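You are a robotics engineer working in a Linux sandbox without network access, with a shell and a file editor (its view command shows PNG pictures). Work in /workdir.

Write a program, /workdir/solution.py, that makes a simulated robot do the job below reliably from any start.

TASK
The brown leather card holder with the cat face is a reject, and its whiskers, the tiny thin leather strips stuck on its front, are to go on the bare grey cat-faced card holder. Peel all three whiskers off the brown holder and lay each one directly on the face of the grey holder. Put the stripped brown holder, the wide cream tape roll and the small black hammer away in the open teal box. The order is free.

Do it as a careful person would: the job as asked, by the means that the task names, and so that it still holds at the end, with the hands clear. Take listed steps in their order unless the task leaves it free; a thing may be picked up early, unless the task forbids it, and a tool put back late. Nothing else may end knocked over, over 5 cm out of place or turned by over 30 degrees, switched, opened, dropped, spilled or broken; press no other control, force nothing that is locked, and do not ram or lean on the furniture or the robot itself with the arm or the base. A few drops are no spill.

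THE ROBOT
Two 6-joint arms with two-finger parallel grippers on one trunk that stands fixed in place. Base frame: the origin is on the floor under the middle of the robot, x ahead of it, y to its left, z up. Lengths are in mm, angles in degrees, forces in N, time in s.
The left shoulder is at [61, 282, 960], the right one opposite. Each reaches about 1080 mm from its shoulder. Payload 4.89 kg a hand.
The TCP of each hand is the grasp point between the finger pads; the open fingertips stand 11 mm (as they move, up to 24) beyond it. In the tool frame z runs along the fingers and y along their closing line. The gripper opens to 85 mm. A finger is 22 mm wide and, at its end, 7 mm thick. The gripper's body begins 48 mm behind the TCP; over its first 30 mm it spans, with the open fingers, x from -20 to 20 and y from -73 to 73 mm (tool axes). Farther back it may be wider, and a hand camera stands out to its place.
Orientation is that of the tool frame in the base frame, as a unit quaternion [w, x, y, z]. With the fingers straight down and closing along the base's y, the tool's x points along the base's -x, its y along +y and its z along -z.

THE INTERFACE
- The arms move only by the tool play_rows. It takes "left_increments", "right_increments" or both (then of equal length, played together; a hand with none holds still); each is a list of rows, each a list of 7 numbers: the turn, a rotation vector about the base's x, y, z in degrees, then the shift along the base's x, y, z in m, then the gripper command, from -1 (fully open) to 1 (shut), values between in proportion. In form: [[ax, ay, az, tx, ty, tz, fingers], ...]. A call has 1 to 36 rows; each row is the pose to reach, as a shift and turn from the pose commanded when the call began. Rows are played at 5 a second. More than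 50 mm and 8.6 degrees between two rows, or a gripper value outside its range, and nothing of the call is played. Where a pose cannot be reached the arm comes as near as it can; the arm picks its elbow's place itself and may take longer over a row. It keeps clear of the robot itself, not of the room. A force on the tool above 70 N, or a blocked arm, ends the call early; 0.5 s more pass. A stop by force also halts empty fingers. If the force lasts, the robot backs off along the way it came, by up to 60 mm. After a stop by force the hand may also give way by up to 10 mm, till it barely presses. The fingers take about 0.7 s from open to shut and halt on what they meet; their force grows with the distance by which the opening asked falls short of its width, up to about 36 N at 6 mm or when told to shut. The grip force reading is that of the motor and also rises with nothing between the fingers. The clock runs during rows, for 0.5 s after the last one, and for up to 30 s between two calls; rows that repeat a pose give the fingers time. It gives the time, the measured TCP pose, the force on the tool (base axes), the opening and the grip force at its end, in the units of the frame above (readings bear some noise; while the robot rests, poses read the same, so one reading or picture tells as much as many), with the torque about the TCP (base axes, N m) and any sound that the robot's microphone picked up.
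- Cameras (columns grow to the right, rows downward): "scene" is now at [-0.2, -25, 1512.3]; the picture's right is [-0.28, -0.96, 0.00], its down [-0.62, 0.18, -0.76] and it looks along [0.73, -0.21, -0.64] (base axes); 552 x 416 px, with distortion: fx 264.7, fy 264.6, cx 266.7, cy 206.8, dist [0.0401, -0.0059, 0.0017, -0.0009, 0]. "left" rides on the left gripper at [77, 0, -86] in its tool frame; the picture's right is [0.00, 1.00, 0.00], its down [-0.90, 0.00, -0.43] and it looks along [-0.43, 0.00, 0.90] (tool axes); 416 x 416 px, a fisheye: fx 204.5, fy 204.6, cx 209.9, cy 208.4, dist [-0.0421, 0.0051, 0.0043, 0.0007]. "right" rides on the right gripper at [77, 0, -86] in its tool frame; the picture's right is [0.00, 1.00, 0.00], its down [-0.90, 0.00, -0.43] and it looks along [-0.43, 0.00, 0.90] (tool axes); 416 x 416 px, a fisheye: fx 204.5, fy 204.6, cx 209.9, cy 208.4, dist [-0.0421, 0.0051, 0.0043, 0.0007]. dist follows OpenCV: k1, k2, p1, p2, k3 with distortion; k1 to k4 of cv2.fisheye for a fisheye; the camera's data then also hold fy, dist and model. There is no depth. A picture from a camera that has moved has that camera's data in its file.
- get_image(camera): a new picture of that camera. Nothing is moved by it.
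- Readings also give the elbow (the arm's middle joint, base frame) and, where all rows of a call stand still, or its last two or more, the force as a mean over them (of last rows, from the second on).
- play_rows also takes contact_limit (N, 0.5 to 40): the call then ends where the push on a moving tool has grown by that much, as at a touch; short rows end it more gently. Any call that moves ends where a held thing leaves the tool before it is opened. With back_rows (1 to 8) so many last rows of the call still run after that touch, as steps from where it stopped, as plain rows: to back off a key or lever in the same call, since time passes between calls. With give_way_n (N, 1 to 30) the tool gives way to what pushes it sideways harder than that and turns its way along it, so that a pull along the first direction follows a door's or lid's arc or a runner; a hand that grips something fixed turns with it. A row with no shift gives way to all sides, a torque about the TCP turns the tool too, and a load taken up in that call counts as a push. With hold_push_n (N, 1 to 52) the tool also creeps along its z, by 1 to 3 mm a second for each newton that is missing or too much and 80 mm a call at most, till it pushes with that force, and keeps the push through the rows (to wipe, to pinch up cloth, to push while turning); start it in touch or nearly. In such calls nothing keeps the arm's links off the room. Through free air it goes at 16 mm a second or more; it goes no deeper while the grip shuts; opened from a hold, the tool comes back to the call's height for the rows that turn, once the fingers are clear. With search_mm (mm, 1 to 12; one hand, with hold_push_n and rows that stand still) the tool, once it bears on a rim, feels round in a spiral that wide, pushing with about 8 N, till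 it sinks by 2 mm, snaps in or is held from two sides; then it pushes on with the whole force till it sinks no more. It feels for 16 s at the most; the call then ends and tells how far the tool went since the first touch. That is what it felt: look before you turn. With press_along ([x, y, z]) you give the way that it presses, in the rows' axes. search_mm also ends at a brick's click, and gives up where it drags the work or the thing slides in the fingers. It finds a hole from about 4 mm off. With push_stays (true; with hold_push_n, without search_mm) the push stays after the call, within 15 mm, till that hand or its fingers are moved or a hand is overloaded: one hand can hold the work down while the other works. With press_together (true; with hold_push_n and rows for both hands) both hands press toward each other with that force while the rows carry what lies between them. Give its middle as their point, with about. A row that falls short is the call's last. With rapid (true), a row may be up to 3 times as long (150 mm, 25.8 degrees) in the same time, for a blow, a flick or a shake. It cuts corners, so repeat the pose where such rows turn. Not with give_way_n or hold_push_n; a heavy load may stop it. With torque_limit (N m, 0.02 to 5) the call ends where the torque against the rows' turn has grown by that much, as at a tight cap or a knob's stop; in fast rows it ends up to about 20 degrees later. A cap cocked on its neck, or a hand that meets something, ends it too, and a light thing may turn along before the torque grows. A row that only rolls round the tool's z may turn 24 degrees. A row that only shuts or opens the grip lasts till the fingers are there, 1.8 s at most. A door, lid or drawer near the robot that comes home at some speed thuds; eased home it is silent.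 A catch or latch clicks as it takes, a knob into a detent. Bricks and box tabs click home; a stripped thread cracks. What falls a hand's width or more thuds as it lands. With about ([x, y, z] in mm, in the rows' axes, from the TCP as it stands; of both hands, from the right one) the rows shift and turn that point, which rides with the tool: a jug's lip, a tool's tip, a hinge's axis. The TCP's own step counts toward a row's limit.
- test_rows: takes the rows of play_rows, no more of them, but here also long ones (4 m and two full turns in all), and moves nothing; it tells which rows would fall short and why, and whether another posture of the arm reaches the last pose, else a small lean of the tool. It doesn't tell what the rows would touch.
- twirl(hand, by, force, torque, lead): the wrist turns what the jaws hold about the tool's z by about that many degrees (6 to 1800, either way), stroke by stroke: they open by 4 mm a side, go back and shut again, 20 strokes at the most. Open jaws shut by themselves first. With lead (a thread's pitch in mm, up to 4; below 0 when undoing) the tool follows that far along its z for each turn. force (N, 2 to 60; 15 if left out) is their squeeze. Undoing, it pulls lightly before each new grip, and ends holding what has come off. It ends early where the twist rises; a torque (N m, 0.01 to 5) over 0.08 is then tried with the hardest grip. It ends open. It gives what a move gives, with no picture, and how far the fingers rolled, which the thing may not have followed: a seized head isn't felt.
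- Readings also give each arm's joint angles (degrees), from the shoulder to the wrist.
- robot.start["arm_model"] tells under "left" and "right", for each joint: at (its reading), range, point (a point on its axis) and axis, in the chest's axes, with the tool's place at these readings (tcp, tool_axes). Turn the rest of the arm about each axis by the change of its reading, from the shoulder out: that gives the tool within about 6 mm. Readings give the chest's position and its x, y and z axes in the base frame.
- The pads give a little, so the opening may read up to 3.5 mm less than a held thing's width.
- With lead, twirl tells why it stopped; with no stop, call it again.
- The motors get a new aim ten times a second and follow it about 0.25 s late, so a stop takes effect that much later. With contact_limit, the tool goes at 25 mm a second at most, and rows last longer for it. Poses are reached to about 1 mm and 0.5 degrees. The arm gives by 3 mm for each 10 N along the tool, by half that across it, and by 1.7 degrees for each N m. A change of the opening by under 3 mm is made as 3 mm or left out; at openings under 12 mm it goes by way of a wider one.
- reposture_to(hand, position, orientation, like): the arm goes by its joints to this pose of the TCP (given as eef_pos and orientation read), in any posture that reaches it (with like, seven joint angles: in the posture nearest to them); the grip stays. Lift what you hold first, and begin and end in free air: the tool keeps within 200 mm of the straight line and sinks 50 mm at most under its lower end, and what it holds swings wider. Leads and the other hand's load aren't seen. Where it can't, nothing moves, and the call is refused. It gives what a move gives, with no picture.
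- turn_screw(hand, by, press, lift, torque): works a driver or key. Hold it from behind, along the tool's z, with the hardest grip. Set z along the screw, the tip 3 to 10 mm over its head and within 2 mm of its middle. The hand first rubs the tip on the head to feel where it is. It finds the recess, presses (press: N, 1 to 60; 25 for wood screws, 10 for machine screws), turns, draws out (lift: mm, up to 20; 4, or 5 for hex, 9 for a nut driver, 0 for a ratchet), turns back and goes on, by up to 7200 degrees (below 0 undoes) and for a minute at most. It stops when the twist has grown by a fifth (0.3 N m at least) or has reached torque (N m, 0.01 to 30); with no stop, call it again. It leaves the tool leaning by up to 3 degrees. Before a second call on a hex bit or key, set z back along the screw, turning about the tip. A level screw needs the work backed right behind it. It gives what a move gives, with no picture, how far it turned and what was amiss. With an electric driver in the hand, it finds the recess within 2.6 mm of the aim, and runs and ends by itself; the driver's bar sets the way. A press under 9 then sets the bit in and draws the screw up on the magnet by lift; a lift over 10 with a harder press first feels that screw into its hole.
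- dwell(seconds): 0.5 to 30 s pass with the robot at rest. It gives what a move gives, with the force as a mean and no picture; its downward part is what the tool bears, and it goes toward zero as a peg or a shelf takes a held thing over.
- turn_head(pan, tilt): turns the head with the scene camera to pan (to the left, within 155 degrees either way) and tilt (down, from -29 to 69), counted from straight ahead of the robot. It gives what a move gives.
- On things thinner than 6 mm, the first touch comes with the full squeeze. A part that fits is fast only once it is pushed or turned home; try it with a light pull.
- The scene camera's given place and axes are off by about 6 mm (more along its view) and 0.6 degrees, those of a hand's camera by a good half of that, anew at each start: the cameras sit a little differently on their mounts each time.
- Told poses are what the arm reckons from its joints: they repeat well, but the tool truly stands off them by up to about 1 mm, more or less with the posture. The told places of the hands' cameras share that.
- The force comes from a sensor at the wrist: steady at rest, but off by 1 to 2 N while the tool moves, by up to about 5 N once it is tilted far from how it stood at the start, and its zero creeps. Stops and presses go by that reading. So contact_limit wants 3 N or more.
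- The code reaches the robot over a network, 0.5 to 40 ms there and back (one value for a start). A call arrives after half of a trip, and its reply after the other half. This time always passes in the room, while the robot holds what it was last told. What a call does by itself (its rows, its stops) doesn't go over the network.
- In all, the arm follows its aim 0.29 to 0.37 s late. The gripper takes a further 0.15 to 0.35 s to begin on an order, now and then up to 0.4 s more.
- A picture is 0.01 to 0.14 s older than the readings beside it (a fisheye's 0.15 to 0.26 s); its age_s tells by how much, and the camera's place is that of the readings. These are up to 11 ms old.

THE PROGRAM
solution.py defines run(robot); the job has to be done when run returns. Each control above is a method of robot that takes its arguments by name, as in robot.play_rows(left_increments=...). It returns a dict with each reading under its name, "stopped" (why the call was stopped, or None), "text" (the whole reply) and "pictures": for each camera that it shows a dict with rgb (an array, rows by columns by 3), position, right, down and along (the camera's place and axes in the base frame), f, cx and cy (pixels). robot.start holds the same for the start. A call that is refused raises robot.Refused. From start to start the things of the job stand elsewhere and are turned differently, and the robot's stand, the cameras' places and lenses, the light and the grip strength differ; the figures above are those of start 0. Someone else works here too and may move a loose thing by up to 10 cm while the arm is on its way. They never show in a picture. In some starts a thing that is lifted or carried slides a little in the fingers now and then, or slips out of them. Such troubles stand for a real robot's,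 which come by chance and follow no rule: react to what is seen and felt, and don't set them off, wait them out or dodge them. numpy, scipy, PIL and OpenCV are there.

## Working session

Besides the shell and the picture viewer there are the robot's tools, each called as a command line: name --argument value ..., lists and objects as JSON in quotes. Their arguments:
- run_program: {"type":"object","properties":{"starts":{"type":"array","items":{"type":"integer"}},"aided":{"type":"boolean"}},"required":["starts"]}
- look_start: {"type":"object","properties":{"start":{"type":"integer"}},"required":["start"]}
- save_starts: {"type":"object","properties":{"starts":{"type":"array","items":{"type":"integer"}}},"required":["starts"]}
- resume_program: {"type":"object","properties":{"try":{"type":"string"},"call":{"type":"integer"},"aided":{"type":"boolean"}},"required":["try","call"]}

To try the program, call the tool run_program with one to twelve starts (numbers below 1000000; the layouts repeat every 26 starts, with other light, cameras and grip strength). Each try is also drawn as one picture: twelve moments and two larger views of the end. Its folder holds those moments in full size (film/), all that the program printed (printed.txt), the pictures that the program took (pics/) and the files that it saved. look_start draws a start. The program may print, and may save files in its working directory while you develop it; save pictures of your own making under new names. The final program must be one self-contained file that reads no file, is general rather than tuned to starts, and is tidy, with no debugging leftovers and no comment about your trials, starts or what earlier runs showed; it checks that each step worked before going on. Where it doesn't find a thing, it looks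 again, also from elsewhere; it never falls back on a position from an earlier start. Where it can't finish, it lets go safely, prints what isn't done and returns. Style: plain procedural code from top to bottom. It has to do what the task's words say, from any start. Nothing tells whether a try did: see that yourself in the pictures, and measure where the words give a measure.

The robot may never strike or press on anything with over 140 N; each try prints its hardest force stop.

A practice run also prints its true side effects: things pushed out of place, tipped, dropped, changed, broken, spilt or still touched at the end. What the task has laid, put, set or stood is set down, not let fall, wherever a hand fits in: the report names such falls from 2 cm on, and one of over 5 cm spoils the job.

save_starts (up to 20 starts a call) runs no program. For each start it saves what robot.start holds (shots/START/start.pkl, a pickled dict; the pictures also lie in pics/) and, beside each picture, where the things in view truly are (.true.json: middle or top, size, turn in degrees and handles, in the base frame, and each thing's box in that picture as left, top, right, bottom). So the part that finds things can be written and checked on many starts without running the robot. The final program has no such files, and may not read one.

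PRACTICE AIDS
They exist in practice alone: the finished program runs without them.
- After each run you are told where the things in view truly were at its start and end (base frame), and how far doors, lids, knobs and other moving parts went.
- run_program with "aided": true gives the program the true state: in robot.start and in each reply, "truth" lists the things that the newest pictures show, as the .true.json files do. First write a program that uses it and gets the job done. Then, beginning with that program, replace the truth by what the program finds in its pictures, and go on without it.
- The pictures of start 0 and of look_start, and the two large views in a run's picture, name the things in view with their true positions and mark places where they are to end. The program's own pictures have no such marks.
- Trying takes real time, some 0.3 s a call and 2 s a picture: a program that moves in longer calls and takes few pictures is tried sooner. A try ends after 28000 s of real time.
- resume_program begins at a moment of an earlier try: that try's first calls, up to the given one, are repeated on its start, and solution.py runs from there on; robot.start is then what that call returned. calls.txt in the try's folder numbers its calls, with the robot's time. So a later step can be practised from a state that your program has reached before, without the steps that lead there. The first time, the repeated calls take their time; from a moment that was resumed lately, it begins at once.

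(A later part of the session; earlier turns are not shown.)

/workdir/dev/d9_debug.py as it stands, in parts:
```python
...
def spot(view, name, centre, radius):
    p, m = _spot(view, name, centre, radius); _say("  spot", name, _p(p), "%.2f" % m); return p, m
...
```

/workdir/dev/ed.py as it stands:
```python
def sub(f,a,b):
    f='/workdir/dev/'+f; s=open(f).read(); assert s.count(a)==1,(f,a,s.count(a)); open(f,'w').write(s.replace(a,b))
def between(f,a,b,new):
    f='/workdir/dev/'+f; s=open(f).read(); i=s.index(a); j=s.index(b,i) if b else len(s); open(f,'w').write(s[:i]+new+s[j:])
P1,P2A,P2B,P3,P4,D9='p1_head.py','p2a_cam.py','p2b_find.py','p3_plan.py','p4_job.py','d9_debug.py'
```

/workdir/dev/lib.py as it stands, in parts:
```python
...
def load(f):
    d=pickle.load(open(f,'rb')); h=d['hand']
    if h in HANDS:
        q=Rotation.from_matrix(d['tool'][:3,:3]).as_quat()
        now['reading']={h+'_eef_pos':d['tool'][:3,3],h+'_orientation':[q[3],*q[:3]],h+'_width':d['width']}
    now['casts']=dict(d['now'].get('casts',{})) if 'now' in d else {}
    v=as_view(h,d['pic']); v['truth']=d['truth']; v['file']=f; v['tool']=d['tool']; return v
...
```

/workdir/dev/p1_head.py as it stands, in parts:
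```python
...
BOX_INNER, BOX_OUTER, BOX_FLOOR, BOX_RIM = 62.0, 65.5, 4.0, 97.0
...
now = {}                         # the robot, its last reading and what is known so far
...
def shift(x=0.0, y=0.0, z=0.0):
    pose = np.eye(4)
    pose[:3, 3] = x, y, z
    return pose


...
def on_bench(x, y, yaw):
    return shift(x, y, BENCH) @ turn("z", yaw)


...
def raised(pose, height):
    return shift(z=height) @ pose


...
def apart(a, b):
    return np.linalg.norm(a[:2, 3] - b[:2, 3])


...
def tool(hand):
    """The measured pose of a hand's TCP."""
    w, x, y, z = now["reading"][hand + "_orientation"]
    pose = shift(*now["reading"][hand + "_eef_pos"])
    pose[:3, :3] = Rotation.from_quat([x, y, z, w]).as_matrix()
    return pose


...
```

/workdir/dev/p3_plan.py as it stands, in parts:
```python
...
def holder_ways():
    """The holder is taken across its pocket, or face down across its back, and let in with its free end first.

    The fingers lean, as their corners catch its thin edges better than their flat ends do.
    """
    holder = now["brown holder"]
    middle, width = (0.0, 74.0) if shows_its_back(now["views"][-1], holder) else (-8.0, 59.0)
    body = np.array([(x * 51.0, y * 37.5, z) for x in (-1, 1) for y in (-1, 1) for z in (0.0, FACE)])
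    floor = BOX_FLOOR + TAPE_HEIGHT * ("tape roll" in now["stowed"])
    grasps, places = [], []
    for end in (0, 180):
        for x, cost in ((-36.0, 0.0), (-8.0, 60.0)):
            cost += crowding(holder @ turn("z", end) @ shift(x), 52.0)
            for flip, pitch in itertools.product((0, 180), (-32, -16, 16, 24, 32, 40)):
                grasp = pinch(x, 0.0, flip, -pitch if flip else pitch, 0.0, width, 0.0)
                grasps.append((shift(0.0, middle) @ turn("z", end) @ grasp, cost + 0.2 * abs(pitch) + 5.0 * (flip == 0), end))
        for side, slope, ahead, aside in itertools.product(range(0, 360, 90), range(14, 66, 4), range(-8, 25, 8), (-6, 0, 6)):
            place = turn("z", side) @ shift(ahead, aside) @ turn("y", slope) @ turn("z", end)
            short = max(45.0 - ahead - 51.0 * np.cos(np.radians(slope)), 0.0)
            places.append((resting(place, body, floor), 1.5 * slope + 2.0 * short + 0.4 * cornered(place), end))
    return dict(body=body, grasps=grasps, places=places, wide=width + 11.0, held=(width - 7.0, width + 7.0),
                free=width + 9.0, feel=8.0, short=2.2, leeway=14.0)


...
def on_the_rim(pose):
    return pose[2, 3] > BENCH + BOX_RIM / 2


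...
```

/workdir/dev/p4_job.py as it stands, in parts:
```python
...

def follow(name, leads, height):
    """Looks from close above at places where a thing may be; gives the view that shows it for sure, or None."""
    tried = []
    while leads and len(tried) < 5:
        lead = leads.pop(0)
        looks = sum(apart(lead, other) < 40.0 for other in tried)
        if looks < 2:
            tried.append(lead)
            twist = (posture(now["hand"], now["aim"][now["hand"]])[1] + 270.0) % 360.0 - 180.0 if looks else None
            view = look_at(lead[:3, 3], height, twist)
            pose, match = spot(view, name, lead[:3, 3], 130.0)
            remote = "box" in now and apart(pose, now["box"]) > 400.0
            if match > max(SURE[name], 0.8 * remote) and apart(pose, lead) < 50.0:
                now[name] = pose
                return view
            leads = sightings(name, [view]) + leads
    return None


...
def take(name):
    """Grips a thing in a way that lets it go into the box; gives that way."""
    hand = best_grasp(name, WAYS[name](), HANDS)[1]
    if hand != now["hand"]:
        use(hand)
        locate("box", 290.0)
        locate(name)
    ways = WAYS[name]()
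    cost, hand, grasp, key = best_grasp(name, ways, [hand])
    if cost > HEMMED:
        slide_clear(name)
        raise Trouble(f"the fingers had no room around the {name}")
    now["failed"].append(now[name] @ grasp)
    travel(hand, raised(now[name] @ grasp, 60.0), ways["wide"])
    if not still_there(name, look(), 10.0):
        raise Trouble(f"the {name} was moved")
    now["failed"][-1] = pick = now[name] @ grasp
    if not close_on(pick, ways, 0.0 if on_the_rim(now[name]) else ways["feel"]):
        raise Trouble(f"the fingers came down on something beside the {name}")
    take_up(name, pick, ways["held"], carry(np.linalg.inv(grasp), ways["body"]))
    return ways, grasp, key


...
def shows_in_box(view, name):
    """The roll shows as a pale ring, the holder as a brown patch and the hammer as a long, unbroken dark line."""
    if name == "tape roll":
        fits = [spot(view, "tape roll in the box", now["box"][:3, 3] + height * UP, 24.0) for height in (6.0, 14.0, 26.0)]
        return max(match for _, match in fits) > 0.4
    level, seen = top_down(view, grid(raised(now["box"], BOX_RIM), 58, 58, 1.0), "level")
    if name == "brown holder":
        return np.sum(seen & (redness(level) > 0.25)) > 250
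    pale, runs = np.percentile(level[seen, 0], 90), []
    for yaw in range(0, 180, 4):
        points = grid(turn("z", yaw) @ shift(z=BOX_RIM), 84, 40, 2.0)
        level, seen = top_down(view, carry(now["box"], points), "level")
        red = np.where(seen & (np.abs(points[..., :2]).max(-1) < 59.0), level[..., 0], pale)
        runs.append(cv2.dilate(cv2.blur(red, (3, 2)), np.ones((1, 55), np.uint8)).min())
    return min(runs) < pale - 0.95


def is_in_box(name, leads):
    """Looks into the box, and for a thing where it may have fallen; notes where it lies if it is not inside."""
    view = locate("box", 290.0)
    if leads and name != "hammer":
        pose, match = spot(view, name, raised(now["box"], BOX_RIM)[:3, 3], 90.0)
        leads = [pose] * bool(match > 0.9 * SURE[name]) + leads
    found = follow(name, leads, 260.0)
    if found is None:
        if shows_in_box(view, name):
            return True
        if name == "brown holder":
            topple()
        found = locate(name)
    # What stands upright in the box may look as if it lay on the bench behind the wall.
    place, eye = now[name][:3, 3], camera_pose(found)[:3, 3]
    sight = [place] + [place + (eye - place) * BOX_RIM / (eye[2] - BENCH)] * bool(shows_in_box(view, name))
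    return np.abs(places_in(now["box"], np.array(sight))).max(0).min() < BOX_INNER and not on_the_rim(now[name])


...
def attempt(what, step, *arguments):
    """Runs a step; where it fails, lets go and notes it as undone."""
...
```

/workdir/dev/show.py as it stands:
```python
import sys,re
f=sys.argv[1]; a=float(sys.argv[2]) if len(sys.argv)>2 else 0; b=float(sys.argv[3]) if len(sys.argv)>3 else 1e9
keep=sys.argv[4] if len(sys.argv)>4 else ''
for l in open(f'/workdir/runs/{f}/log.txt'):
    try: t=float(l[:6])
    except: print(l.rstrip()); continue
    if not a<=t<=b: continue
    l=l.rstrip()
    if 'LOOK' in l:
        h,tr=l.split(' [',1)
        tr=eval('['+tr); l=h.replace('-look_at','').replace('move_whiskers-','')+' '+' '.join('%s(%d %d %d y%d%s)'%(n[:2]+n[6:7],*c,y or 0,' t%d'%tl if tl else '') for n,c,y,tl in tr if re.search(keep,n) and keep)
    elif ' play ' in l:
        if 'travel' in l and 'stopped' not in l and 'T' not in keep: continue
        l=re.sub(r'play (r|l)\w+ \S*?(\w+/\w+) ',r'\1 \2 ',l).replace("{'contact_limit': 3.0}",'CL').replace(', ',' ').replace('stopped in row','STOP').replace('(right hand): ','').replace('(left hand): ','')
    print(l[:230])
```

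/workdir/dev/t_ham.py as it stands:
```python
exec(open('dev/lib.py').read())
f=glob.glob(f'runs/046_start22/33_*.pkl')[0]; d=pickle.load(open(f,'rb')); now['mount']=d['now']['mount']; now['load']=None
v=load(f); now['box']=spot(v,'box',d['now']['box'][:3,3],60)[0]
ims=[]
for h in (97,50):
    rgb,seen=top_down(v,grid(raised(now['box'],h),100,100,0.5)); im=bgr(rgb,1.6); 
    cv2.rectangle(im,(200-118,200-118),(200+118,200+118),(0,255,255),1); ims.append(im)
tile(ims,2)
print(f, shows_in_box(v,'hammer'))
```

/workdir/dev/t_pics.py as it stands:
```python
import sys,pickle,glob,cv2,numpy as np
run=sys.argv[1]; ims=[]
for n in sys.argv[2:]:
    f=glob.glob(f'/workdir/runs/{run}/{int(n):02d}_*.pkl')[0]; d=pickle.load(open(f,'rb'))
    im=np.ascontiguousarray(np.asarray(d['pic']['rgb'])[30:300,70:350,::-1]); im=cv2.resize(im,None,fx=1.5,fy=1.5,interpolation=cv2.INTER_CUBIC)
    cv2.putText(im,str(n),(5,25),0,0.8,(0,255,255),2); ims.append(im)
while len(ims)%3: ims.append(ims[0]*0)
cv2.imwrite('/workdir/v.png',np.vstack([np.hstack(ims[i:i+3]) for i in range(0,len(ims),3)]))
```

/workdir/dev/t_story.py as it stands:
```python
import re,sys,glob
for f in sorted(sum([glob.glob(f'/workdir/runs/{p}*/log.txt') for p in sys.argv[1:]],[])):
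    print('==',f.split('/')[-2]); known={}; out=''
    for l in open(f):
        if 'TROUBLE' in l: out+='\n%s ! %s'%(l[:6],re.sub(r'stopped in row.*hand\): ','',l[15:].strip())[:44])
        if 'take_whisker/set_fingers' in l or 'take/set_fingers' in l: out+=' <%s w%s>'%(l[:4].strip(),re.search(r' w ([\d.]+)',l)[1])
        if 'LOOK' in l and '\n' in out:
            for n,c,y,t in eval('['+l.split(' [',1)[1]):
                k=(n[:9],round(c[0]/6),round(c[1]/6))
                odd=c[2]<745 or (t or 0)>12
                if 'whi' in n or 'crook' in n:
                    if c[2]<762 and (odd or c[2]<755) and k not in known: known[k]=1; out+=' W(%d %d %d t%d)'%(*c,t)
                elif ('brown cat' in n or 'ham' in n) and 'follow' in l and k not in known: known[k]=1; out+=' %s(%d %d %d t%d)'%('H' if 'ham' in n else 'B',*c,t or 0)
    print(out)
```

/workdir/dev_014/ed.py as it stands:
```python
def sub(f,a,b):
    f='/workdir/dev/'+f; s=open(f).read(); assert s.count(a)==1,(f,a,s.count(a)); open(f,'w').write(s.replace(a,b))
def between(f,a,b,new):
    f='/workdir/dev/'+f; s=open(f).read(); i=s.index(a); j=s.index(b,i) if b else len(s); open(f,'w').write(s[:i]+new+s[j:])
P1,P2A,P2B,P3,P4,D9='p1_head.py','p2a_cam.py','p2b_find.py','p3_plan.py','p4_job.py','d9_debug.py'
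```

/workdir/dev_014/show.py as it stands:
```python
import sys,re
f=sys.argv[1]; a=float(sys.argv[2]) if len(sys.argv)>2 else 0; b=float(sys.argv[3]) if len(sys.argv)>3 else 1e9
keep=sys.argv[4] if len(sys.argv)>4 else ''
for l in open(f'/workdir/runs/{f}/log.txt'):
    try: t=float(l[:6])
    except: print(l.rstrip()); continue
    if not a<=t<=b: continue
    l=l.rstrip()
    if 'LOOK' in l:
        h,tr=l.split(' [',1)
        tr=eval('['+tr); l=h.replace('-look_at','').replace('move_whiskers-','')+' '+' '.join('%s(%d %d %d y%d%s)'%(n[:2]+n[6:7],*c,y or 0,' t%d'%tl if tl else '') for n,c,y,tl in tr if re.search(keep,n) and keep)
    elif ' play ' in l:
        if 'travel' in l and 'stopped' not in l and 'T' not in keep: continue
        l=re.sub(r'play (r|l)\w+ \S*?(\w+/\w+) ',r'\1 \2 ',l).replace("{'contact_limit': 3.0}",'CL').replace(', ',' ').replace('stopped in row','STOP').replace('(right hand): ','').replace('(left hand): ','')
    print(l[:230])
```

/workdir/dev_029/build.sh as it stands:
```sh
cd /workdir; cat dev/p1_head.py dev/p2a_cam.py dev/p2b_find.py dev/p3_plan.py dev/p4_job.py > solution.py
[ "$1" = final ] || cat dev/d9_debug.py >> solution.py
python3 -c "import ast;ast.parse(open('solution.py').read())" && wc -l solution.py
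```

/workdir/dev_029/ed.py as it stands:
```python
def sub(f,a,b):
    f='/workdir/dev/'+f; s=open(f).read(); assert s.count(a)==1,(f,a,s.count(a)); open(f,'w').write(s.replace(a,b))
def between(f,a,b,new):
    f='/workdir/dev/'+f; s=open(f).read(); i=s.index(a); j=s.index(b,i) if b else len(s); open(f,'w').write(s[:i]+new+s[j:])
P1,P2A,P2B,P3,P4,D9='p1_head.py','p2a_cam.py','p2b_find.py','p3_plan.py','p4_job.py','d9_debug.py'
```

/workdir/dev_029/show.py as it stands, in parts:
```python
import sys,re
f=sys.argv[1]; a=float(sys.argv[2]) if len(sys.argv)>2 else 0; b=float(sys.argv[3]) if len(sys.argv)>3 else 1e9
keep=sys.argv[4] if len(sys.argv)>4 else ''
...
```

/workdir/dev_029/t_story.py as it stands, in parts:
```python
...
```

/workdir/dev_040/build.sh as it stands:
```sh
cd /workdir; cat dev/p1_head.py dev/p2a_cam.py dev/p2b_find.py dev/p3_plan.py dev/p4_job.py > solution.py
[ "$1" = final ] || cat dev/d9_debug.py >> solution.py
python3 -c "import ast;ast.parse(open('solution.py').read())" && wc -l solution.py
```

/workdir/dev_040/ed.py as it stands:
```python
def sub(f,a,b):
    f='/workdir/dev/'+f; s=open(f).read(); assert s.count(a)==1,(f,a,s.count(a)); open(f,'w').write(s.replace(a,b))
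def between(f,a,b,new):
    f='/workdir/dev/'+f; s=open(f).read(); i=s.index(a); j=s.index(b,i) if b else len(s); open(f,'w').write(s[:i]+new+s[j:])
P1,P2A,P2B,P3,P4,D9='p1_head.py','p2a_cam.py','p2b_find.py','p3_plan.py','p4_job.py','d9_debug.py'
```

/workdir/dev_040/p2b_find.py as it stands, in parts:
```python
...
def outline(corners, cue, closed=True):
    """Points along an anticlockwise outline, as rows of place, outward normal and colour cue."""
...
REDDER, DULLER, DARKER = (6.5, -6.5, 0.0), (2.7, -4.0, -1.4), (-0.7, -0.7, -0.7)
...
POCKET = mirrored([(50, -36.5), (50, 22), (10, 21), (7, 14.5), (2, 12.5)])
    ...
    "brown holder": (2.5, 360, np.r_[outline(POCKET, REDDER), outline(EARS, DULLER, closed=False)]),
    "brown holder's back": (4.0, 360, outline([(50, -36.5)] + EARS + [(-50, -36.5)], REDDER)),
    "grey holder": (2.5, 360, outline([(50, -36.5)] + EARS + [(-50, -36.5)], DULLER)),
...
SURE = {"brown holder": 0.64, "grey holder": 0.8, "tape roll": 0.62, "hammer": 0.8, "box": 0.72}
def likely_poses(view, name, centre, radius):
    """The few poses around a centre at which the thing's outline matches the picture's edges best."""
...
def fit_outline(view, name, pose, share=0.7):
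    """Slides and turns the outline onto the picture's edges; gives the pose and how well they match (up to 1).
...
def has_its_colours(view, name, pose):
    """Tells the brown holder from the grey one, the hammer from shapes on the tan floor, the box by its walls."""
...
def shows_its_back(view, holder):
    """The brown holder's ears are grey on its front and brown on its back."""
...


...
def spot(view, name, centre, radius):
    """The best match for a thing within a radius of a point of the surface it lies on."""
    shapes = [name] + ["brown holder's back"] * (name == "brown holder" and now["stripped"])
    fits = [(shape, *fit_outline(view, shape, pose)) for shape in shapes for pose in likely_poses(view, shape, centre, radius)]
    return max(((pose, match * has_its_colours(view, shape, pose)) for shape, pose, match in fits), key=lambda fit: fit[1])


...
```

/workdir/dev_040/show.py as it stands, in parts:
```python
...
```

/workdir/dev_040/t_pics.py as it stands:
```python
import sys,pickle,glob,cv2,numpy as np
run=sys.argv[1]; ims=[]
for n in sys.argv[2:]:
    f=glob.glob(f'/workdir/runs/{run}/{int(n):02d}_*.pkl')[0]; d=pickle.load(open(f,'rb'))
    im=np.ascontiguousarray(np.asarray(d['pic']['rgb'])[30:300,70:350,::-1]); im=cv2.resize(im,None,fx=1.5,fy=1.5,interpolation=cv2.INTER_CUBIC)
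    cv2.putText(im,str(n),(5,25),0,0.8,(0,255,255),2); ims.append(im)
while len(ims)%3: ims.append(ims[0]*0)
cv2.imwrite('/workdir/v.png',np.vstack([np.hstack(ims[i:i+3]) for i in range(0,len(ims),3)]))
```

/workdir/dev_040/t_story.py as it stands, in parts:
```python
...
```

```bash
cd /workdir; cp -r dev dev_046; python3 - <<'E'
exec(open('dev/ed.py').read())
sub(P4,'''        runs.append(cv2.dilate(cv2.blur(red, (3, 2)), np.ones((1, 55), np.uint8)).min())
    return min(runs) < pale - 0.95
''','''        # Shadows make such lines too, but shorter or lighter ones.
        runs += [cv2.dilate(cv2.blur(red, (3, 2)), np.ones((1, cells), np.uint8)).min() + depth
                 for cells, depth in ((55, 0.93), (48, 1.16))]
    return min(runs) < pale
''')
sub(P2B,'''    "brown holder's back": (4.0''','''    "brown holder's pocket": (2.5, 360, outline(POCKET, REDDER)),
    "brown holder's back": (4.0''')
sub(P2B,'''    shapes = [name] + ["brown holder's back"] * (name == "brown holder" and now["stripped"])
    fits = [(shape, *fit_outline(view, shape, pose)) for shape in shapes for pose in likely_poses(view, shape, centre, radius)]
    return max(((pose, match * has_its_colours(view, shape, pose)) for shape, pose, match in fits), key=lambda fit: fit[1])
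''','''    shapes, fits = [name], []
    if name == "brown holder" and now["stripped"]:
        # It may have fallen on its face, or onto the box's rim, where its grey ears don't stand out.
        shapes = ["brown holder's pocket" if on_the_rim(shift(*centre)) else name, "brown holder's back"]
    for shape in shapes:
        for guess in likely_poses(view, shape, centre, radius):
            pose, match = fit_outline(view, shape, guess)
            fits.append((pose, match * has_its_colours(view, shape, pose)))
    return max(fits, key=lambda fit: fit[1])
''')
sub(P3,'''    """The holder is taken across its pocket, or face down across its back, and let in with its free end first.

    The fingers lean, as their corners catch its thin edges better than their flat ends do.
    """
    holder = now["brown holder"]
    middle, width = (0.0, 74.0) if shows_its_back(now["views"][-1], holder) else (-8.0, 59.0)
''','''    """The holder is taken across its pocket and let in with its free end first.

    Face down, or on the box's rim where a finger on its ears would tip it, it is taken across its whole width.
    The fingers lean, as their corners catch its thin edges better than their flat ends do.
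    """
    holder = now["brown holder"]
    middle, width = (0.0, 74.0) if on_the_rim(holder) or shows_its_back(now["views"][-1], holder) else (-8.0, 59.0)
''')
sub(P4,'''0.0 if on_the_rim(now[name]) else ways["feel"]''','''3.0 if on_the_rim(now[name]) else ways["feel"]''')
sub(P4,'''            remote = "box" in now and apart(pose, now["box"]) > 400.0
            if match > max(SURE[name], 0.8 * remote) and apart(pose, lead) < 50.0:
''','''            if match > trusted_match(name, pose) and apart(pose, lead) < 50.0:
''')
sub(P4,'''def follow(name, leads, height):''','''def trusted_match(name, pose):
    """A poorer match does for the box in its known place, as things may hide its rim; far from it, a good one must."""
    away = apart(pose, now["box"]) if "box" in now else 100.0
    if name == "box" and away < 5.0:
        return 0.55
    return max(SURE[name], 0.8 * (away > 400.0))


def follow(name, leads, height):''')
E
python3 dev/t_ham.py; sed -i 's/^ims=\[\]$/sys.exit()/' dev/t_rim.py; python3 dev/t_rim.py | grep -v "^ "; grep -n "" runs/046_start11/calls.txt | awk -F'[ :]+' '$0 ~ /15[0-9]\./' | head -12
```

```text
runs/046_start22/33_put_away-is_in_box-locate-follow-look_at.pkl True
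box [908.68 -11.37 750.  ] 45.199999999999996
22 ['97: 854 18 y-117 m0.95', '105: 856 16 y-118 m0.91', '113: 859 17 y-118 m0.62', '121: 865 15 y-119 m0.50']
25 ['97: 855 18 y-118 m0.89', '105: 853 21 y-117 m0.90', '113: 849 22 y-117 m0.65', '121: 829 32 y63 m0.49']
26 ['97: 854 18 y-117 m0.94', '105: 856 17 y-117 m0.87', '113: 861 19 y-122 m0.52', '121: 845 30 y62 m0.52']
27 ['97: 854 18 y-118 m0.94', '105: 854 18 y-117 m0.89', '113: 856 21 y-119 m0.65', '121: 858 22 y-118 m0.47']
28 ['97: 854 18 y-118 m0.95', '105: 856 16 y-118 m0.88', '113: 860 17 y-118 m0.61', '121: 866 15 y-118 m0.48']
65:65 150.7 s play_rows
66:66 152.5 s play_rows
67:67 154.8 s play_rows
68:68 155.6 s play_rows
69:69 157.3 s play_rows
70:70 157.3 s get_image
```

```bash
cd /workdir; cat > dev/t_rim2.py <<'E'
exec(open('dev/lib.py').read())
from multiprocessing import Pool
def one(a):
    f,ham,old=a
    d=pickle.load(open(f,'rb')); now['mount']=d['now']['mount']; now['load']=None; now['stripped']=True
    v=load(f); p,m=spot(v,'box',d['now']['box'][:3,3],60); now['box']=p
    if not shows_in_box(v,'brown holder'): return None
    return round(spot(v,'brown holder',raised(p,BOX_RIM)[:3,3],90.0)[1],2),f[5:22]
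R=sorted([x for x in Pool(2).map(one,pickle.load(open('/tmp/ham.pkl','rb'))) if x])[::-1]
print(len(R),[(float(a),b) for a,b in R[:12]])
E
time python3 dev/t_rim2.py
```

```text
105 [(0.95, '046_start11/22_pu'), (0.94, '044_start69/04_pu'), (0.94, '043_start69/76_pu'), (0.94, '043_start69/72_pu'), (0.94, '043_start69/68_pu'), (0.94, '043_start69/61_pu'), (0.94, '043_start69/57_pu'), (0.94, '043_start69/53_pu'), (0.94, '043_start69/49_pu'), (0.93, '043_start69/64_pu'), (0.84, '043_start69/38_pu'), (0.67, '043_start72/51_pu')]
real	0m38.731s
user	1m9.239s
sys	0m1.859s
```

```bash
cd /workdir; python3 - <<'E'
import pickle,glob,cv2,numpy as np
ims=[]
for run,n in (('043_start69',38),('043_start69',49),('043_start72',51)):
    f=glob.glob(f'/workdir/runs/{run}/{n:02d}_*.pkl')[0]; d=pickle.load(open(f,'rb'))
    im=np.ascontiguousarray(np.asarray(d['pic']['rgb'])[30:300,70:350,::-1]); ims.append(cv2.resize(im,None,fx=1.5,fy=1.5,interpolation=cv2.INTER_CUBIC))
cv2.imwrite('v.png',np.hstack(ims))
E
python3 dev/t_story.py 043 | grep -A14 start69 | cut -c1-200
```

```text
== 043_start69
 <167 w26.0> <193 w26.0> <220 w26.0>
 259.6 ! the held thing left the tool; the commanded 
 324.9 ! the hammer did not get down into the box: th
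 360.8 ! the hammer did not get down into the box: th
 395.8 ! the hammer did not get down into the box: th
 431.4 ! the hammer did not get down into the box: th
 462.4 ! the held thing left the tool; the commanded 
 492.1 ! the hammer did not get down into the box: th
 527.7 ! the hammer did not get down into the box: th
 562.0 ! the hammer did not get down into the box: th
 601.4 ! the hammer did not get down into the box: th
== 043_start70
 <166 w26.0> <192 w26.0> <219 w26.0>
 257.2 ! the held thing left the tool; the commanded 
```

View /workdir/v.png

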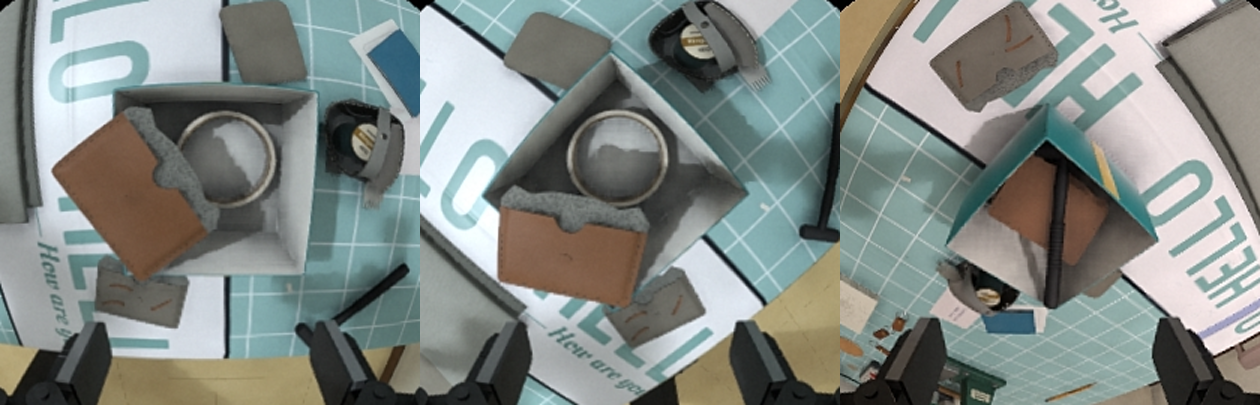

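```bash
cd /workdir; cat runs/043_start69/printed.txt | tail -5; python3 dev/t_pics.py 043_start69 76 79 81 83 86 87; ls runs/043_start69/*.pkl | tail -12 | xargs -n1 basename; python3 dev/show.py 043_start69 252 300 | grep -v " r \| l " | head -30
```

```text
Trying again: the hammer did not get down into the box: stopped in row 8 (right hand): the force on the tool changed by as much as was asked; the commanded pose now lies on the row's line, as far along as the tool got
Trying again: the hammer did not get down into the box: stopped in row 8 (right hand): the force on the tool changed by as much as was asked; the commanded pose now lies on the row's line, as far along as the tool got
Trying again: the hammer did not get down into the box: stopped in row 8 (right hand): the force on the tool changed by as much as was asked; the commanded pose now lies on the row's line, as far along as the tool got
Trying again: the hammer did not get down into the box: stopped in row 8 (right hand): the force on the tool changed by as much as was asked; the commanded pose now lies on the row's line, as far along as the tool got
end 665 s
78_put_away-take.pkl
79_put_away-lower_into_box.pkl
80_put_away-lower_into_box-look_past.pkl
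81_put_away-is_in_box-locate-follow-look_at.pkl
82_put_away-is_in_box-follow-look_at.pkl
83_put_away-take.pkl
84_put_away-lower_into_box.pkl
85_put_away-lower_into_box-look_past.pkl
86_put_away-is_in_box-locate-follow-look_at.pkl
87_put_away-put_back-look_at.pkl
88_put_away-put_back-look_at.pkl
89_s-whiskers_on_grey-locate-follow-look_at.pkl
 259.6 TROUBLE stopped in row 18 (right hand): the held thing left the tool; the commanded pose is now the measured one
 266.5 LOOK 38_put_away-is_in_box-locate-follow 
 266.5   spot box (804.0 93.6 750.0 y45) 0.76
 266.5   spot brown holder (762.1 126.9 847.0 y-100) 0.51
 269.9 LOOK 39_put_away-is_in_box-follow 
 269.9   spot brown holder (648.7 56.8 750.0 y122) 0.00
 269.9   spot brown holder (859.0 12.3 750.0 y-45) 0.65
 274.9 LOOK 40_put_away-is_in_box-follow 
 274.9   spot brown holder (934.4 3.0 750.0 y-138) 0.00
 274.9   spot brown holder (678.8 135.4 750.0 y-13) 0.58
 279.2 LOOK 41_put_away-is_in_box-follow 
 279.2   spot brown holder (792.0 129.8 750.0 y-104) 0.52
 279.2   spot brown holder (791.8 129.6 750.0 y-104) 0.52
 283.3 LOOK 42_put_away-is_in_box-follow 
 283.3   spot brown holder (740.5 151.9 750.0 y169) 0.71
 283.3   spot brown holder (740.5 151.7 750.0 y169) 0.71
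 287.2 LOOK 43_put_away-is_in_box-follow 
 287.2   spot brown holder (763.0 130.5 750.0 y172) 0.63
 287.2   spot brown holder (763.2 130.4 750.0 y172) 0.63
 291.1 LOOK 44_put_away-put_back 
 291.1   still box (804.0 93.6 750.0 y45) (804.2 93.8 750.0 y45) 0.78 True
 293.4 LOOK 45_put_away-put_back 
 293.4   still grey holder (650.2 56.1 750.0 y-59) (650.8 57.0 750.0 y-59) 0.94 True
 296.1 LOOK 46_put_away-locate-follow 
 296.1   spot hammer (819.6 -135.9 750.0 y-4) 0.95
```

View /workdir/v.png

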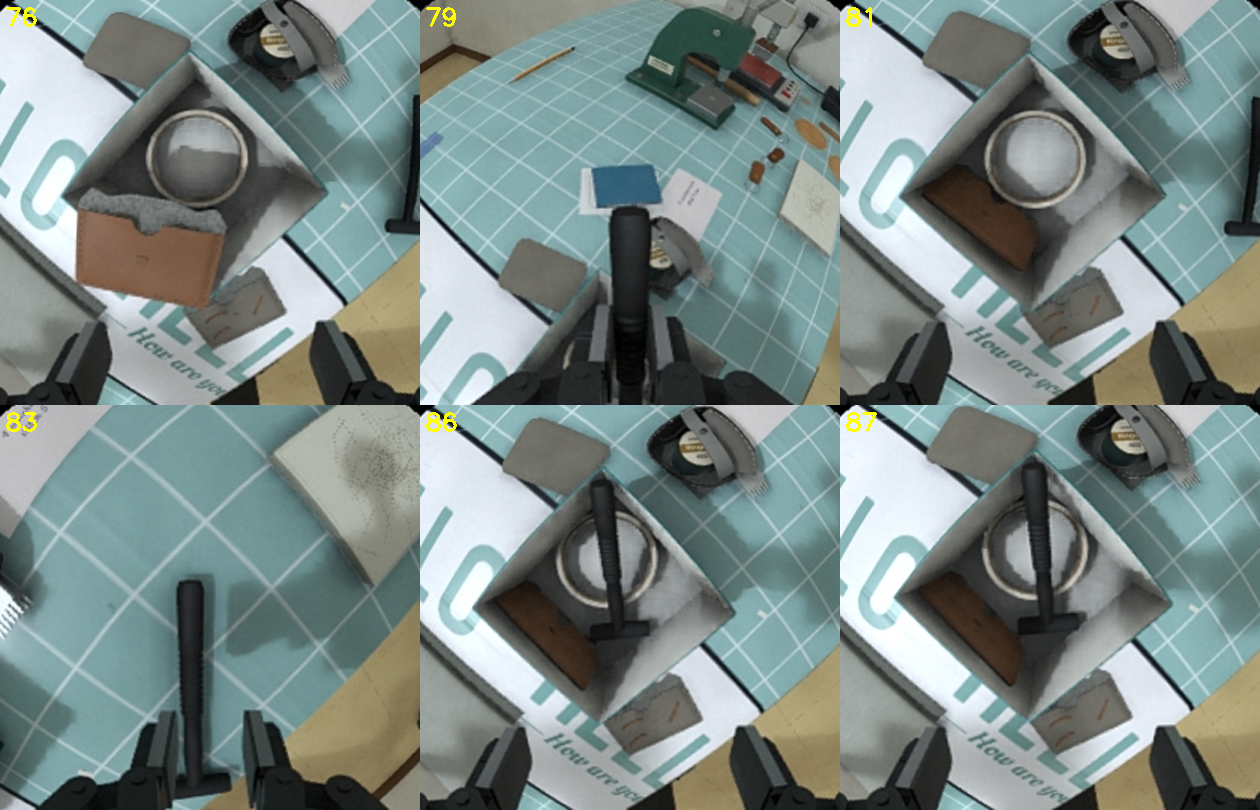

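```bash
cd /workdir; python3 - <<'E'
exec(open('dev/ed.py').read())
sub(P4,'''    """A poorer match does for the box in its known place, as things may hide its rim; far from it, a good one must."""
    away = apart(pose, now["box"]) if "box" in now else 100.0
    if name == "box" and away < 5.0:
        return 0.55
    return max(SURE[name], 0.8 * (away > 400.0))
''','''    """The match that is trusted: less for the box in its known place, more for a thing in an unlikely one."""
    if "box" not in now:
        return SURE[name]
    away = apart(pose, now["box"])
    if name == "box" and away < 5.0:
        return 0.55
    return 0.8 if away > 400.0 or (name == "brown holder" and on_the_rim(pose)) else SURE[name]
''')
sub(P4,'''bool(match > 0.9 * SURE[name])''','''bool(match > 0.9 * trusted_match(name, pose))''')
E
sh dev/build.sh && python3 dev/mk_resume.py 046_start11 21 "['tape roll']" <<'E'
leads=[now["brown holder"], on_bench(*tool(now["hand"])[:2, 3], 0.0)]
print(is_in_box("brown holder", leads), now["brown holder"][:3, 3])
attempt("holder", put_away, "brown holder")
attempt("hammer", put_away, "hammer")
attempt("park", park, now["hand"])
print(now["undone"])
E
awk '$2>255 && $2<268' runs/043_start69/calls.txt
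```

```text
1660 solution.py
119 255.3 s play_rows
120 259.6 s play_rows
121 261.4 s play_rows
122 263.6 s play_rows
123 264.4 s play_rows
124 266.5 s play_rows
125 266.5 s get_image
```

resume_program --try "046_start11" --call 68

```text
start 11: the program ran to its end; ended at 242 s after 41 calls; force stops 0; side effects: none; picture: runs/047_start11/film.png
truly, at the start (base frame, mm): cat card holder middle [756.0, -49.0, 753.0], turned -59.0 degrees; brown cat holder middle [645.0, 79.0, 753.0], turned -45.0 degrees; double-sided tape roll middle [809.0, 108.0, 762.0], turned -45.0 degrees; small hammer middle [963.0, -214.0, 758.0], turned -68.0 degrees; leather offcut middle [534.0, 203.0, 752.0], turned -45.0 degrees; tape liner scrap middle [461.0, 225.0, 752.0], turned -45.0 degrees; leather offcut middle [518.0, 201.0, 752.0], turned -45.0 degrees; leather offcut middle [481.0, 209.0, 751.0], turned -45.0 degrees; thread wisp middle [459.0, 216.0, 750.0], turned -45.0 degrees; leather offcut middle [498.0, 188.0, 750.0], turned -45.0 degrees; folded leather liner sheet middle [720.0, 343.0, 759.0], its own corners [[481.0, 368.0, 758.0], [483.0, 365.0, 757.0], [699.0, 581.0, 757.0], [697.0, 583.0, 759.0]], 52% lying open; folded faux leather middle [732.0, 338.0, 758.0], its own corners [[600.0, 258.0, 761.0], [482.0, 364.0, 754.0], [699.0, 581.0, 755.0], [697.0, 583.0, 761.0]], 59% lying open; faux leather sheet middle [730.0, 342.0, 753.0], its own corners [[498.0, 373.0, 753.0], [757.0, 101.0, 753.0], [964.0, 316.0, 753.0], [702.0, 578.0, 753.0]], 100% lying open; faux leather sheet middle [731.0, 341.0, 751.0], its own corners [[498.0, 374.0, 751.0], [757.0, 97.0, 751.0], [966.0, 314.0, 751.0], [702.0, 578.0, 751.0]], 100% lying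 open
truly, at the end (base frame, mm): cat card holder middle [756.0, -49.0, 753.0], turned -59.0 degrees; brown cat holder middle [905.0, -1.0, 784.0], turned -109.0 degrees; double-sided tape roll middle [935.0, -11.0, 763.0], turned 132.0 degrees; small hammer middle [919.0, -12.0, 801.0], turned 0.0 degrees
truly, parts that move: table drawer slides from 0 (shut) to 280 (open) mm: 0 at the start, 0 to 0 on the way, 0 at the end; rivet press ram slides from 0 (shut) to 26 (open) mm: -0 at the start, -0 to -0 on the way, -0 at the end
False [854.46565226  17.71218106 847.        ]
{}
end 242 s
```

```bash
cd /workdir; python3 dev/show.py 047_start11 0 215 | cut -c1-190 | head -40; sh dev/build.sh && python3 dev/mk_resume.py 043_start69 37 "['tape roll']" <<'E'
leads=[now["brown holder"], on_bench(*tool(now["hand"])[:2, 3], 0.0)]
print(is_in_box("brown holder", leads), now["brown holder"][:3, 3])
attempt("holder", put_away, "brown holder")
attempt("hammer", put_away, "hammer")
attempt("park", park, now["hand"])
print(now["undone"])
E
```

```text
 158.6 LOOK 01_is_in_box-locate-follow 
 158.6   spot box (909.0 -11.4 750.0 y45) 0.74
 158.6   spot brown holder (854.0 18.3 847.0 y-118) 0.95
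 161.1 LOOK 02_is_in_box-follow 
 161.1   spot brown holder (854.5 17.7 847.0 y-118) 0.93
 163.0 LOOK 03_put_away-locate-follow 
 163.0   spot brown holder (854.2 17.8 847.0 y-118) 0.93
 166.8 LOOK 04_put_away-take 
 166.8   spot brown holder (853.7 17.8 847.0 y-117) 0.95
 166.8   still brown holder (854.2 17.8 847.0 y-118) (853.7 17.8 847.0 y-117) 0.57 True
 169.9 r close_on/touch 10 {'contact_limit': 6.0} [834.9 -18.0 878.0] goal [835.2 -18.1 877.7] tilt 40 F [1.8 1.2 -0.9] T [-0.09 0.15 0.05] w 85.1
 172.2 r close_on/touch 8 CL [835.1 -17.9 862.7] goal [835.2 -18.1 862.7] tilt 40 F [1.6 1.3 -0.9] T [-0.1 0.12 0.03] w 85.1
 174.6 r close_on/set_fingers 6  [835.1 -18.0 862.7] goal [835.2 -18.1 862.7] tilt 40 F [1.4 1.3 -0.7] T [-0.1 0.09 0.01] w 74.9
 177.5 r lower_into_box/bring 11  [890.6 -29.5 958.0] goal [890.9 -29.5 957.9] tilt 10 F [0.7 0.3 -0.1] T [-0.04 0.07 0.01] w 74.9
 177.5 LOOK 05_put_away-lower_into_box 
 177.5   glance box 0.97 0.49 d1.1 True
 181.7 r lower_into_box/touch 17 CL [890.7 -30.0 891.4] goal [890.9 -29.5 891.3] tilt 10 F [0.7 0.4 0.1] T [-0.07 0.08 0.0] w 74.9
 185.7 r lower_into_box/touch 17 CL [890.9 -29.8 826.1] goal [890.9 -29.5 824.9] tilt 10 F [-0.2 -0.4 2.0] T [0.03 -0.02 0.01] w 74.9
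 188.1 r release/set_fingers 6  [890.9 -29.7 825.1] goal [890.9 -29.5 824.9] tilt 10 F [0.6 0.2 0.0] T [-0.04 0.08 0.01] w 83.2
 190.6 r put_away/lower_into_box 9  [890.7 -29.7 957.7] goal [890.9 -29.5 957.9] tilt 10 F [0.7 0.2 -0.6] T [-0.02 0.07 -0.01] w 83.2
 192.3 LOOK 06_put_away-is_in_box-locate-follow 
 192.3   spot box (909.2 -10.6 750.0 y45) 0.96
 194.8 LOOK 07_put_away-locate-follow 
 194.8   spot hammer (963.4 -214.2 750.0 y-67) 0.96
 206.1 LOOK 08_put_away-take 
 206.1   still hammer (963.4 -214.2 750.0 y-67) (964.3 -215.8 750.0 y-68) 0.85 True
 208.8 r close_on/touch 10 {'contact_limit': 6.0} [968.6 -240.7 790.1] goal [969.0 -240.8 790.0] tilt 12 F [0.7 0.3 0.4] T [-0.05 0.09 -0.01] w 28.1
 210.9 r close_on/touch 7 CL [968.5 -240.6 777.8] goal [969.0 -240.8 778.0] tilt 12 F [0.9 0.3 0.2] T [-0.06 0.12 -0.02] w 28.1
 213.3 r close_on/set_fingers 6  [968.5 -240.6 778.0] goal [969.0 -240.8 778.0] tilt 12 F [1.2 0.4 0.4] T [-0.05 0.1 -0.03] w 14.8
1660 solution.py
```

resume_program --try "043_start69" --call 123

```text
start 69: the program ran to its end; ended at 428 s after 81 calls; force stops 0; side effects: none; picture: runs/048_start69/film.png
truly, at the start (base frame, mm): cat card holder middle [650.0, 57.0, 753.0], turned -59.0 degrees; brown cat holder middle [538.0, 185.0, 753.0], turned -45.0 degrees; double-sided tape roll middle [703.0, 214.0, 762.0], turned -45.0 degrees; small hammer middle [818.0, -136.0, 758.0], turned -5.0 degrees; folded faux leather middle [626.0, 444.0, 758.0], its own corners [[494.0, 364.0, 761.0], [376.0, 470.0, 754.0], [593.0, 687.0, 755.0], [590.0, 689.0, 761.0]], 59% lying open; folded leather liner sheet middle [614.0, 449.0, 759.0], its own corners [[375.0, 475.0, 758.0], [377.0, 471.0, 757.0], [593.0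, 687.0, 757.0], [591.0, 689.0, 759.0]], 52% lying open; faux leather sheet middle [624.0, 448.0, 753.0], its own corners [[391.0, 479.0, 753.0], [651.0, 207.0, 753.0], [858.0, 422.0, 753.0], [596.0, 684.0, 753.0]], 100% lying open; faux leather sheet middle [625.0, 447.0, 751.0], its own corners [[392.0, 480.0, 751.0], [651.0, 203.0, 751.0], [859.0, 420.0, 751.0], [596.0, 684.0, 751.0]], 100% lying open; leather offcut middle [431.0, 320.0, 751.0], turned -45.0 degrees
truly, at the end (base frame, mm): cat card holder middle [650.0, 57.0, 753.0], turned -59.0 degrees; brown whisker middle [659.0, 31.0, 756.0], turned 164.0 degrees; brown cat holder middle [782.0, 133.0, 791.0], turned -135.0 degrees; gift box top [809.0, 92.0, 754.0], turned -45.0 degrees; double-sided tape roll middle [821.0, 97.0, 763.0], turned -79.0 degrees; small hammer middle [811.0, 57.0, 816.0], turned -93.0 degrees; folded leather liner sheet middle [614.0, 449.0, 758.0], its own corners [[375.0, 475.0, 758.0], [377.0, 471.0, 757.0], [593.0, 687.0, 757.0], [591.0, 689.0, 759.0]], 52% lying open; folded faux leather middle [626.0, 444.0, 758.0], its own corners [[494.0, 364.0, 761.0], [376.0, 470.0, 754.0], [593.0, 687.0, 755.0], [590.0, 689.0, 761.0]], 59% lying open; faux leather sheet middle [624.0, 448.0, 753.0], its own corners [[391.0, 479.0, 753.0], [651.0, 207.0, 753.0], [858.0, 422.0, 753.0], [596.0, 684.0, 753.0]], 100% lying open; faux leather sheet middle [625.0, 447.0, 751.0], its own corners [[392.0, 480.0, 751.0], [651.0, 203.0, 751.0], [859.0, 420.0, 751.0], [596.0, 684.0, 751.0]], 100% lying open
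truly, parts that move: table drawer slides from 0 (shut) to 280 (open) mm: 0 at the start, 0 to 0 on the way, 0 at the end
False [764.2269647  126.25234527 847.        ]
Trying again: the brown holder is not between the fingers
Trying again: stopped in row 7 (right hand): the held thing left the tool; the commanded pose is now the measured one
{}
end 428 s
```

```bash
cd /workdir; python3 dev/show.py 048_start69 0 420 | cut -c1-190 | head -70; python3 dev/t_pics.py 048_start69 3 4 5 8 9 11
```

```text
 267.5 LOOK 01_is_in_box-locate-follow 
 267.5   spot box (803.8 93.8 750.0 y45) 0.79
 267.5   spot brown holder (763.7 126.4 847.0 y-101) 0.83
 269.9 LOOK 02_is_in_box-follow 
 269.9   spot brown holder (764.2 126.3 847.0 y-102) 0.85
 271.9 LOOK 03_put_away-locate-follow 
 271.9   spot brown holder (764.3 126.5 847.0 y-102) 0.86
 276.9 LOOK 04_put_away-take 
 276.9   spot brown holder (764.8 126.6 847.0 y-103) 0.94
 276.9   still brown holder (764.3 126.5 847.0 y-102) (764.8 126.6 847.0 y-103) 0.59 True
 280.0 r close_on/touch 10 {'contact_limit': 6.0} [757.1 91.7 877.2] goal [756.7 91.8 877.4] tilt 24 F [0.7 -0.7 -1.0] T [0.17 0.06 0.06] w 85.2
 282.2 r close_on/touch 8 CL [756.8 91.5 862.5] goal [756.7 91.8 862.4] tilt 24 F [0.4 -0.6 -1.1] T [0.17 0.02 0.03] w 85.2
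 285.2 r close_on/set_fingers 6  [755.9 92.8 871.2] goal [756.7 91.8 862.4] tilt 24 F [-3.4 0.3 13.6] T [0.13 -0.01 -0.02] w 0.0
 285.2 TROUBLE the brown holder is not between the fingers
 287.1 r recover/set_fingers 6  [756.2 92.6 871.1] goal [755.9 92.8 871.2] tilt 24 F [-2.6 0.5 14.2] T [0.16 0.0 0.0] w 0.0
 290.2 r release/set_fingers 6  [756.6 92.1 873.3] goal [755.9 92.8 871.2] tilt 24 F [0.9 -0.9 1.6] T [0.18 0.0 0.01] w 10.9
 291.2 r recover/recover 2  [756.5 92.1 910.9] goal [755.9 92.8 920.0] tilt 24 F [0.6 -0.5 -1.7] T [0.18 0.05 0.03] w 10.9
 294.1 LOOK 05_put_away-is_in_box-locate-follow 
 294.1   spot box (841.6 89.4 750.0 y44) 0.90
 294.1   spot brown holder (918.4 22.6 847.0 y150) 0.00
 296.3 LOOK 06_put_away-is_in_box-follow 
 296.3   spot brown holder (694.8 83.3 847.0 y137) 0.00
 296.3   spot brown holder (785.9 152.7 750.0 y-136) 0.00
 301.3 LOOK 07_put_away-is_in_box-follow 
 301.3   spot brown holder (649.5 55.0 750.0 y122) 0.00
 301.3   spot brown holder (762.7 -281.2 750.0 y-40) 0.14
 305.9 LOOK 08_put_away-put_back 
 305.9   still box (841.6 89.4 750.0 y44) (842.1 89.6 750.0 y44) 0.94 True
 311.3 r close_on/touch 8 {'contact_limit': 6.0} [795.2 46.2 873.4] goal [795.2 46.4 873.6] tilt 20 F [2.0 0.4 1.6] T [0.03 0.31 -0.08] w 20.4
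 313.3 r close_on/touch 7 CL [794.9 46.1 861.4] goal [795.2 46.4 861.6] tilt 20 F [1.2 0.3 0.7] T [0.01 0.18 -0.04] w 20.4
 315.7 r close_on/set_fingers 6  [794.9 46.1 861.3] goal [795.2 46.4 861.6] tilt 20 F [0.7 0.1 0.8] T [0.03 0.15 -0.03] w 2.7
 317.9 r put_back/touch 8 {'contact_limit': 12.0} [765.2 48.8 862.5] goal [765.0 49.2 862.6] tilt 20 F [1.8 -0.3 1.0] T [0.06 0.29 -0.08] w 2.7
 320.1 r put_back/set_fingers 6  [765.2 48.8 862.5] goal [765.0 49.2 862.6] tilt 20 F [1.6 -0.4 1.1] T [0.13 0.24 -0.07] w 20.1
 321.6 r put_away/put_back 4  [765.0 48.7 913.2] goal [765.0 49.2 912.6] tilt 20 F [0.2 0.3 0.0] T [0.0 0.03 -0.03] w 20.1
 325.1 LOOK 09_put_away-put_back-locate-follow 
 325.1   spot box (811.0 93.8 750.0 y45) 0.95
 327.6 LOOK 10_put_away-put_back 
 327.6   still grey holder (650.2 56.1 750.0 y-59) (649.4 56.4 750.0 y-59) 0.94 True
 330.4 LOOK 11_put_away-locate-follow 
 330.4   spot hammer (820.1 -137.1 750.0 y-5) 0.97
 344.2 LOOK 12_put_away-take 
 344.2   still hammer (820.1 -137.1 750.0 y-5) (821.2 -136.5 750.0 y-5) 0.88 True
 347.0 r close_on/touch 10 {'contact_limit': 6.0} [830.9 -138.0 787.8] goal [831.1 -137.3 787.5] tilt 0 F [2.0 -0.1 0.3] T [0.04 0.31 0.01] w 28.1
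 349.0 r close_on/touch 7 CL [831.1 -138.0 775.8] goal [831.1 -137.3 775.5] tilt 0 F [0.8 0.4 0.2] T [-0.04 0.11 0.0] w 28.1
 351.4 r close_on/set_fingers 6  [831.1 -138.0 775.8] goal [831.1 -137.3 775.5] tilt 0 F [0.2 0.2 0.3] T [0.07 0.04 -0.01] w 15.1
 353.4 r lower_into_box/bring 13  [828.0 -87.8 909.2] goal [814.8 93.8 948.9] tilt 40 F [0.7 0.2 -1.0] T [-0.01 0.06 -0.02] w 0.0 STOP 7 the held thing left the tool;
 353.4 TROUBLE stopped in row 7 (right hand): the held thing left the tool; the commanded pose is now the measured one
 355.2 r recover/set_fingers 6  [828.0 -87.9 909.2] goal [828.0 -87.8 909.2] tilt 9 F [1.1 -0.7 -0.5] T [0.13 0.13 0.01] w 0.0
 357.4 r release/set_fingers 6  [828.1 -87.9 909.2] goal [828.0 -87.8 909.2] tilt 9 F [0.9 -0.7 -0.7] T [0.13 0.11 0.0] w 10.9
 358.3 r recover/recover 1  [828.0 -88.1 920.0] goal [828.0 -87.8 920.0] tilt 9 F [1.1 -0.2 -0.7] T [0.05 0.13 -0.01] w 10.9
 360.7 LOOK 13_put_away-is_in_box-locate-follow 
 360.7   spot box (811.3 92.5 750.0 y45) 0.95
 363.5 LOOK 14_put_away-is_in_box-follow 
 363.5   spot hammer (859.4 -128.6 750.0 y7) 0.97
 375.0 LOOK 15_put_away-take-locate-follow 
 375.0   spot box (810.1 93.6 750.0 y44) 0.95
 377.5 LOOK 16_put_away-take-locate-follow 
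 377.5   spot hammer (858.3 -126.8 750.0 y7) 0.96
 383.3 LOOK 17_put_away-take 
 383.3   spot hammer (921.2 -35.3 750.0 y45) 0.51
 383.3   glance hammer 0.85 0.25 d2.6 True
 383.3   still hammer (858.3 -126.8 750.0 y7) (858.3 -126.8 750.0 y7) 0.36 True
 386.4 l close_on/touch 10 {'contact_limit': 6.0} [891.7 -118.2 792.2] goal [891.3 -117.8 792.1] tilt 32 F [1.1 -0.4 0.1] T [-0.01 0.15 -0.01] w 28.4
 388.4 l close_on/touch 7 CL [891.2 -118.0 779.4] goal [891.3 -117.8 780.1] tilt 32 F [0.5 0.0 0.1] T [-0.04 0.08 -0.04] w 28.4
 390.8 l close_on/set_fingers 6  [891.2 -118.0 779.4] goal [891.3 -117.8 780.1] tilt 32 F [0.6 -0.4 0.9] T [0.02 0.11 0.02] w 14.8
 394.7 l lower_into_box/bring 16  [866.7 -65.1 924.3] goal [866.4 -64.9 924.4] tilt 38 F [-0.4 0.2 -1.1] T [0.03 -0.06 -0.01] w 14.8
 398.3 l lower_into_box/bring 15  [833.0 5.2 952.3] goal [833.3 5.3 952.6] tilt 56 F [-1.2 0.5 -0.4] T [0.02 0.0 0.08] w 14.8
 401.9 l lower_into_box/bring 15  [807.5 60.1 975.0] goal [807.1 60.9 974.9] tilt 70 F [-2.6 2.0 -0.1] T [0.01 -0.12 0.29] w 14.8
 401.9 LOOK 18_put_away-lower_into_box 
 401.9   glance box 0.00 0.00 d17.4 False
```

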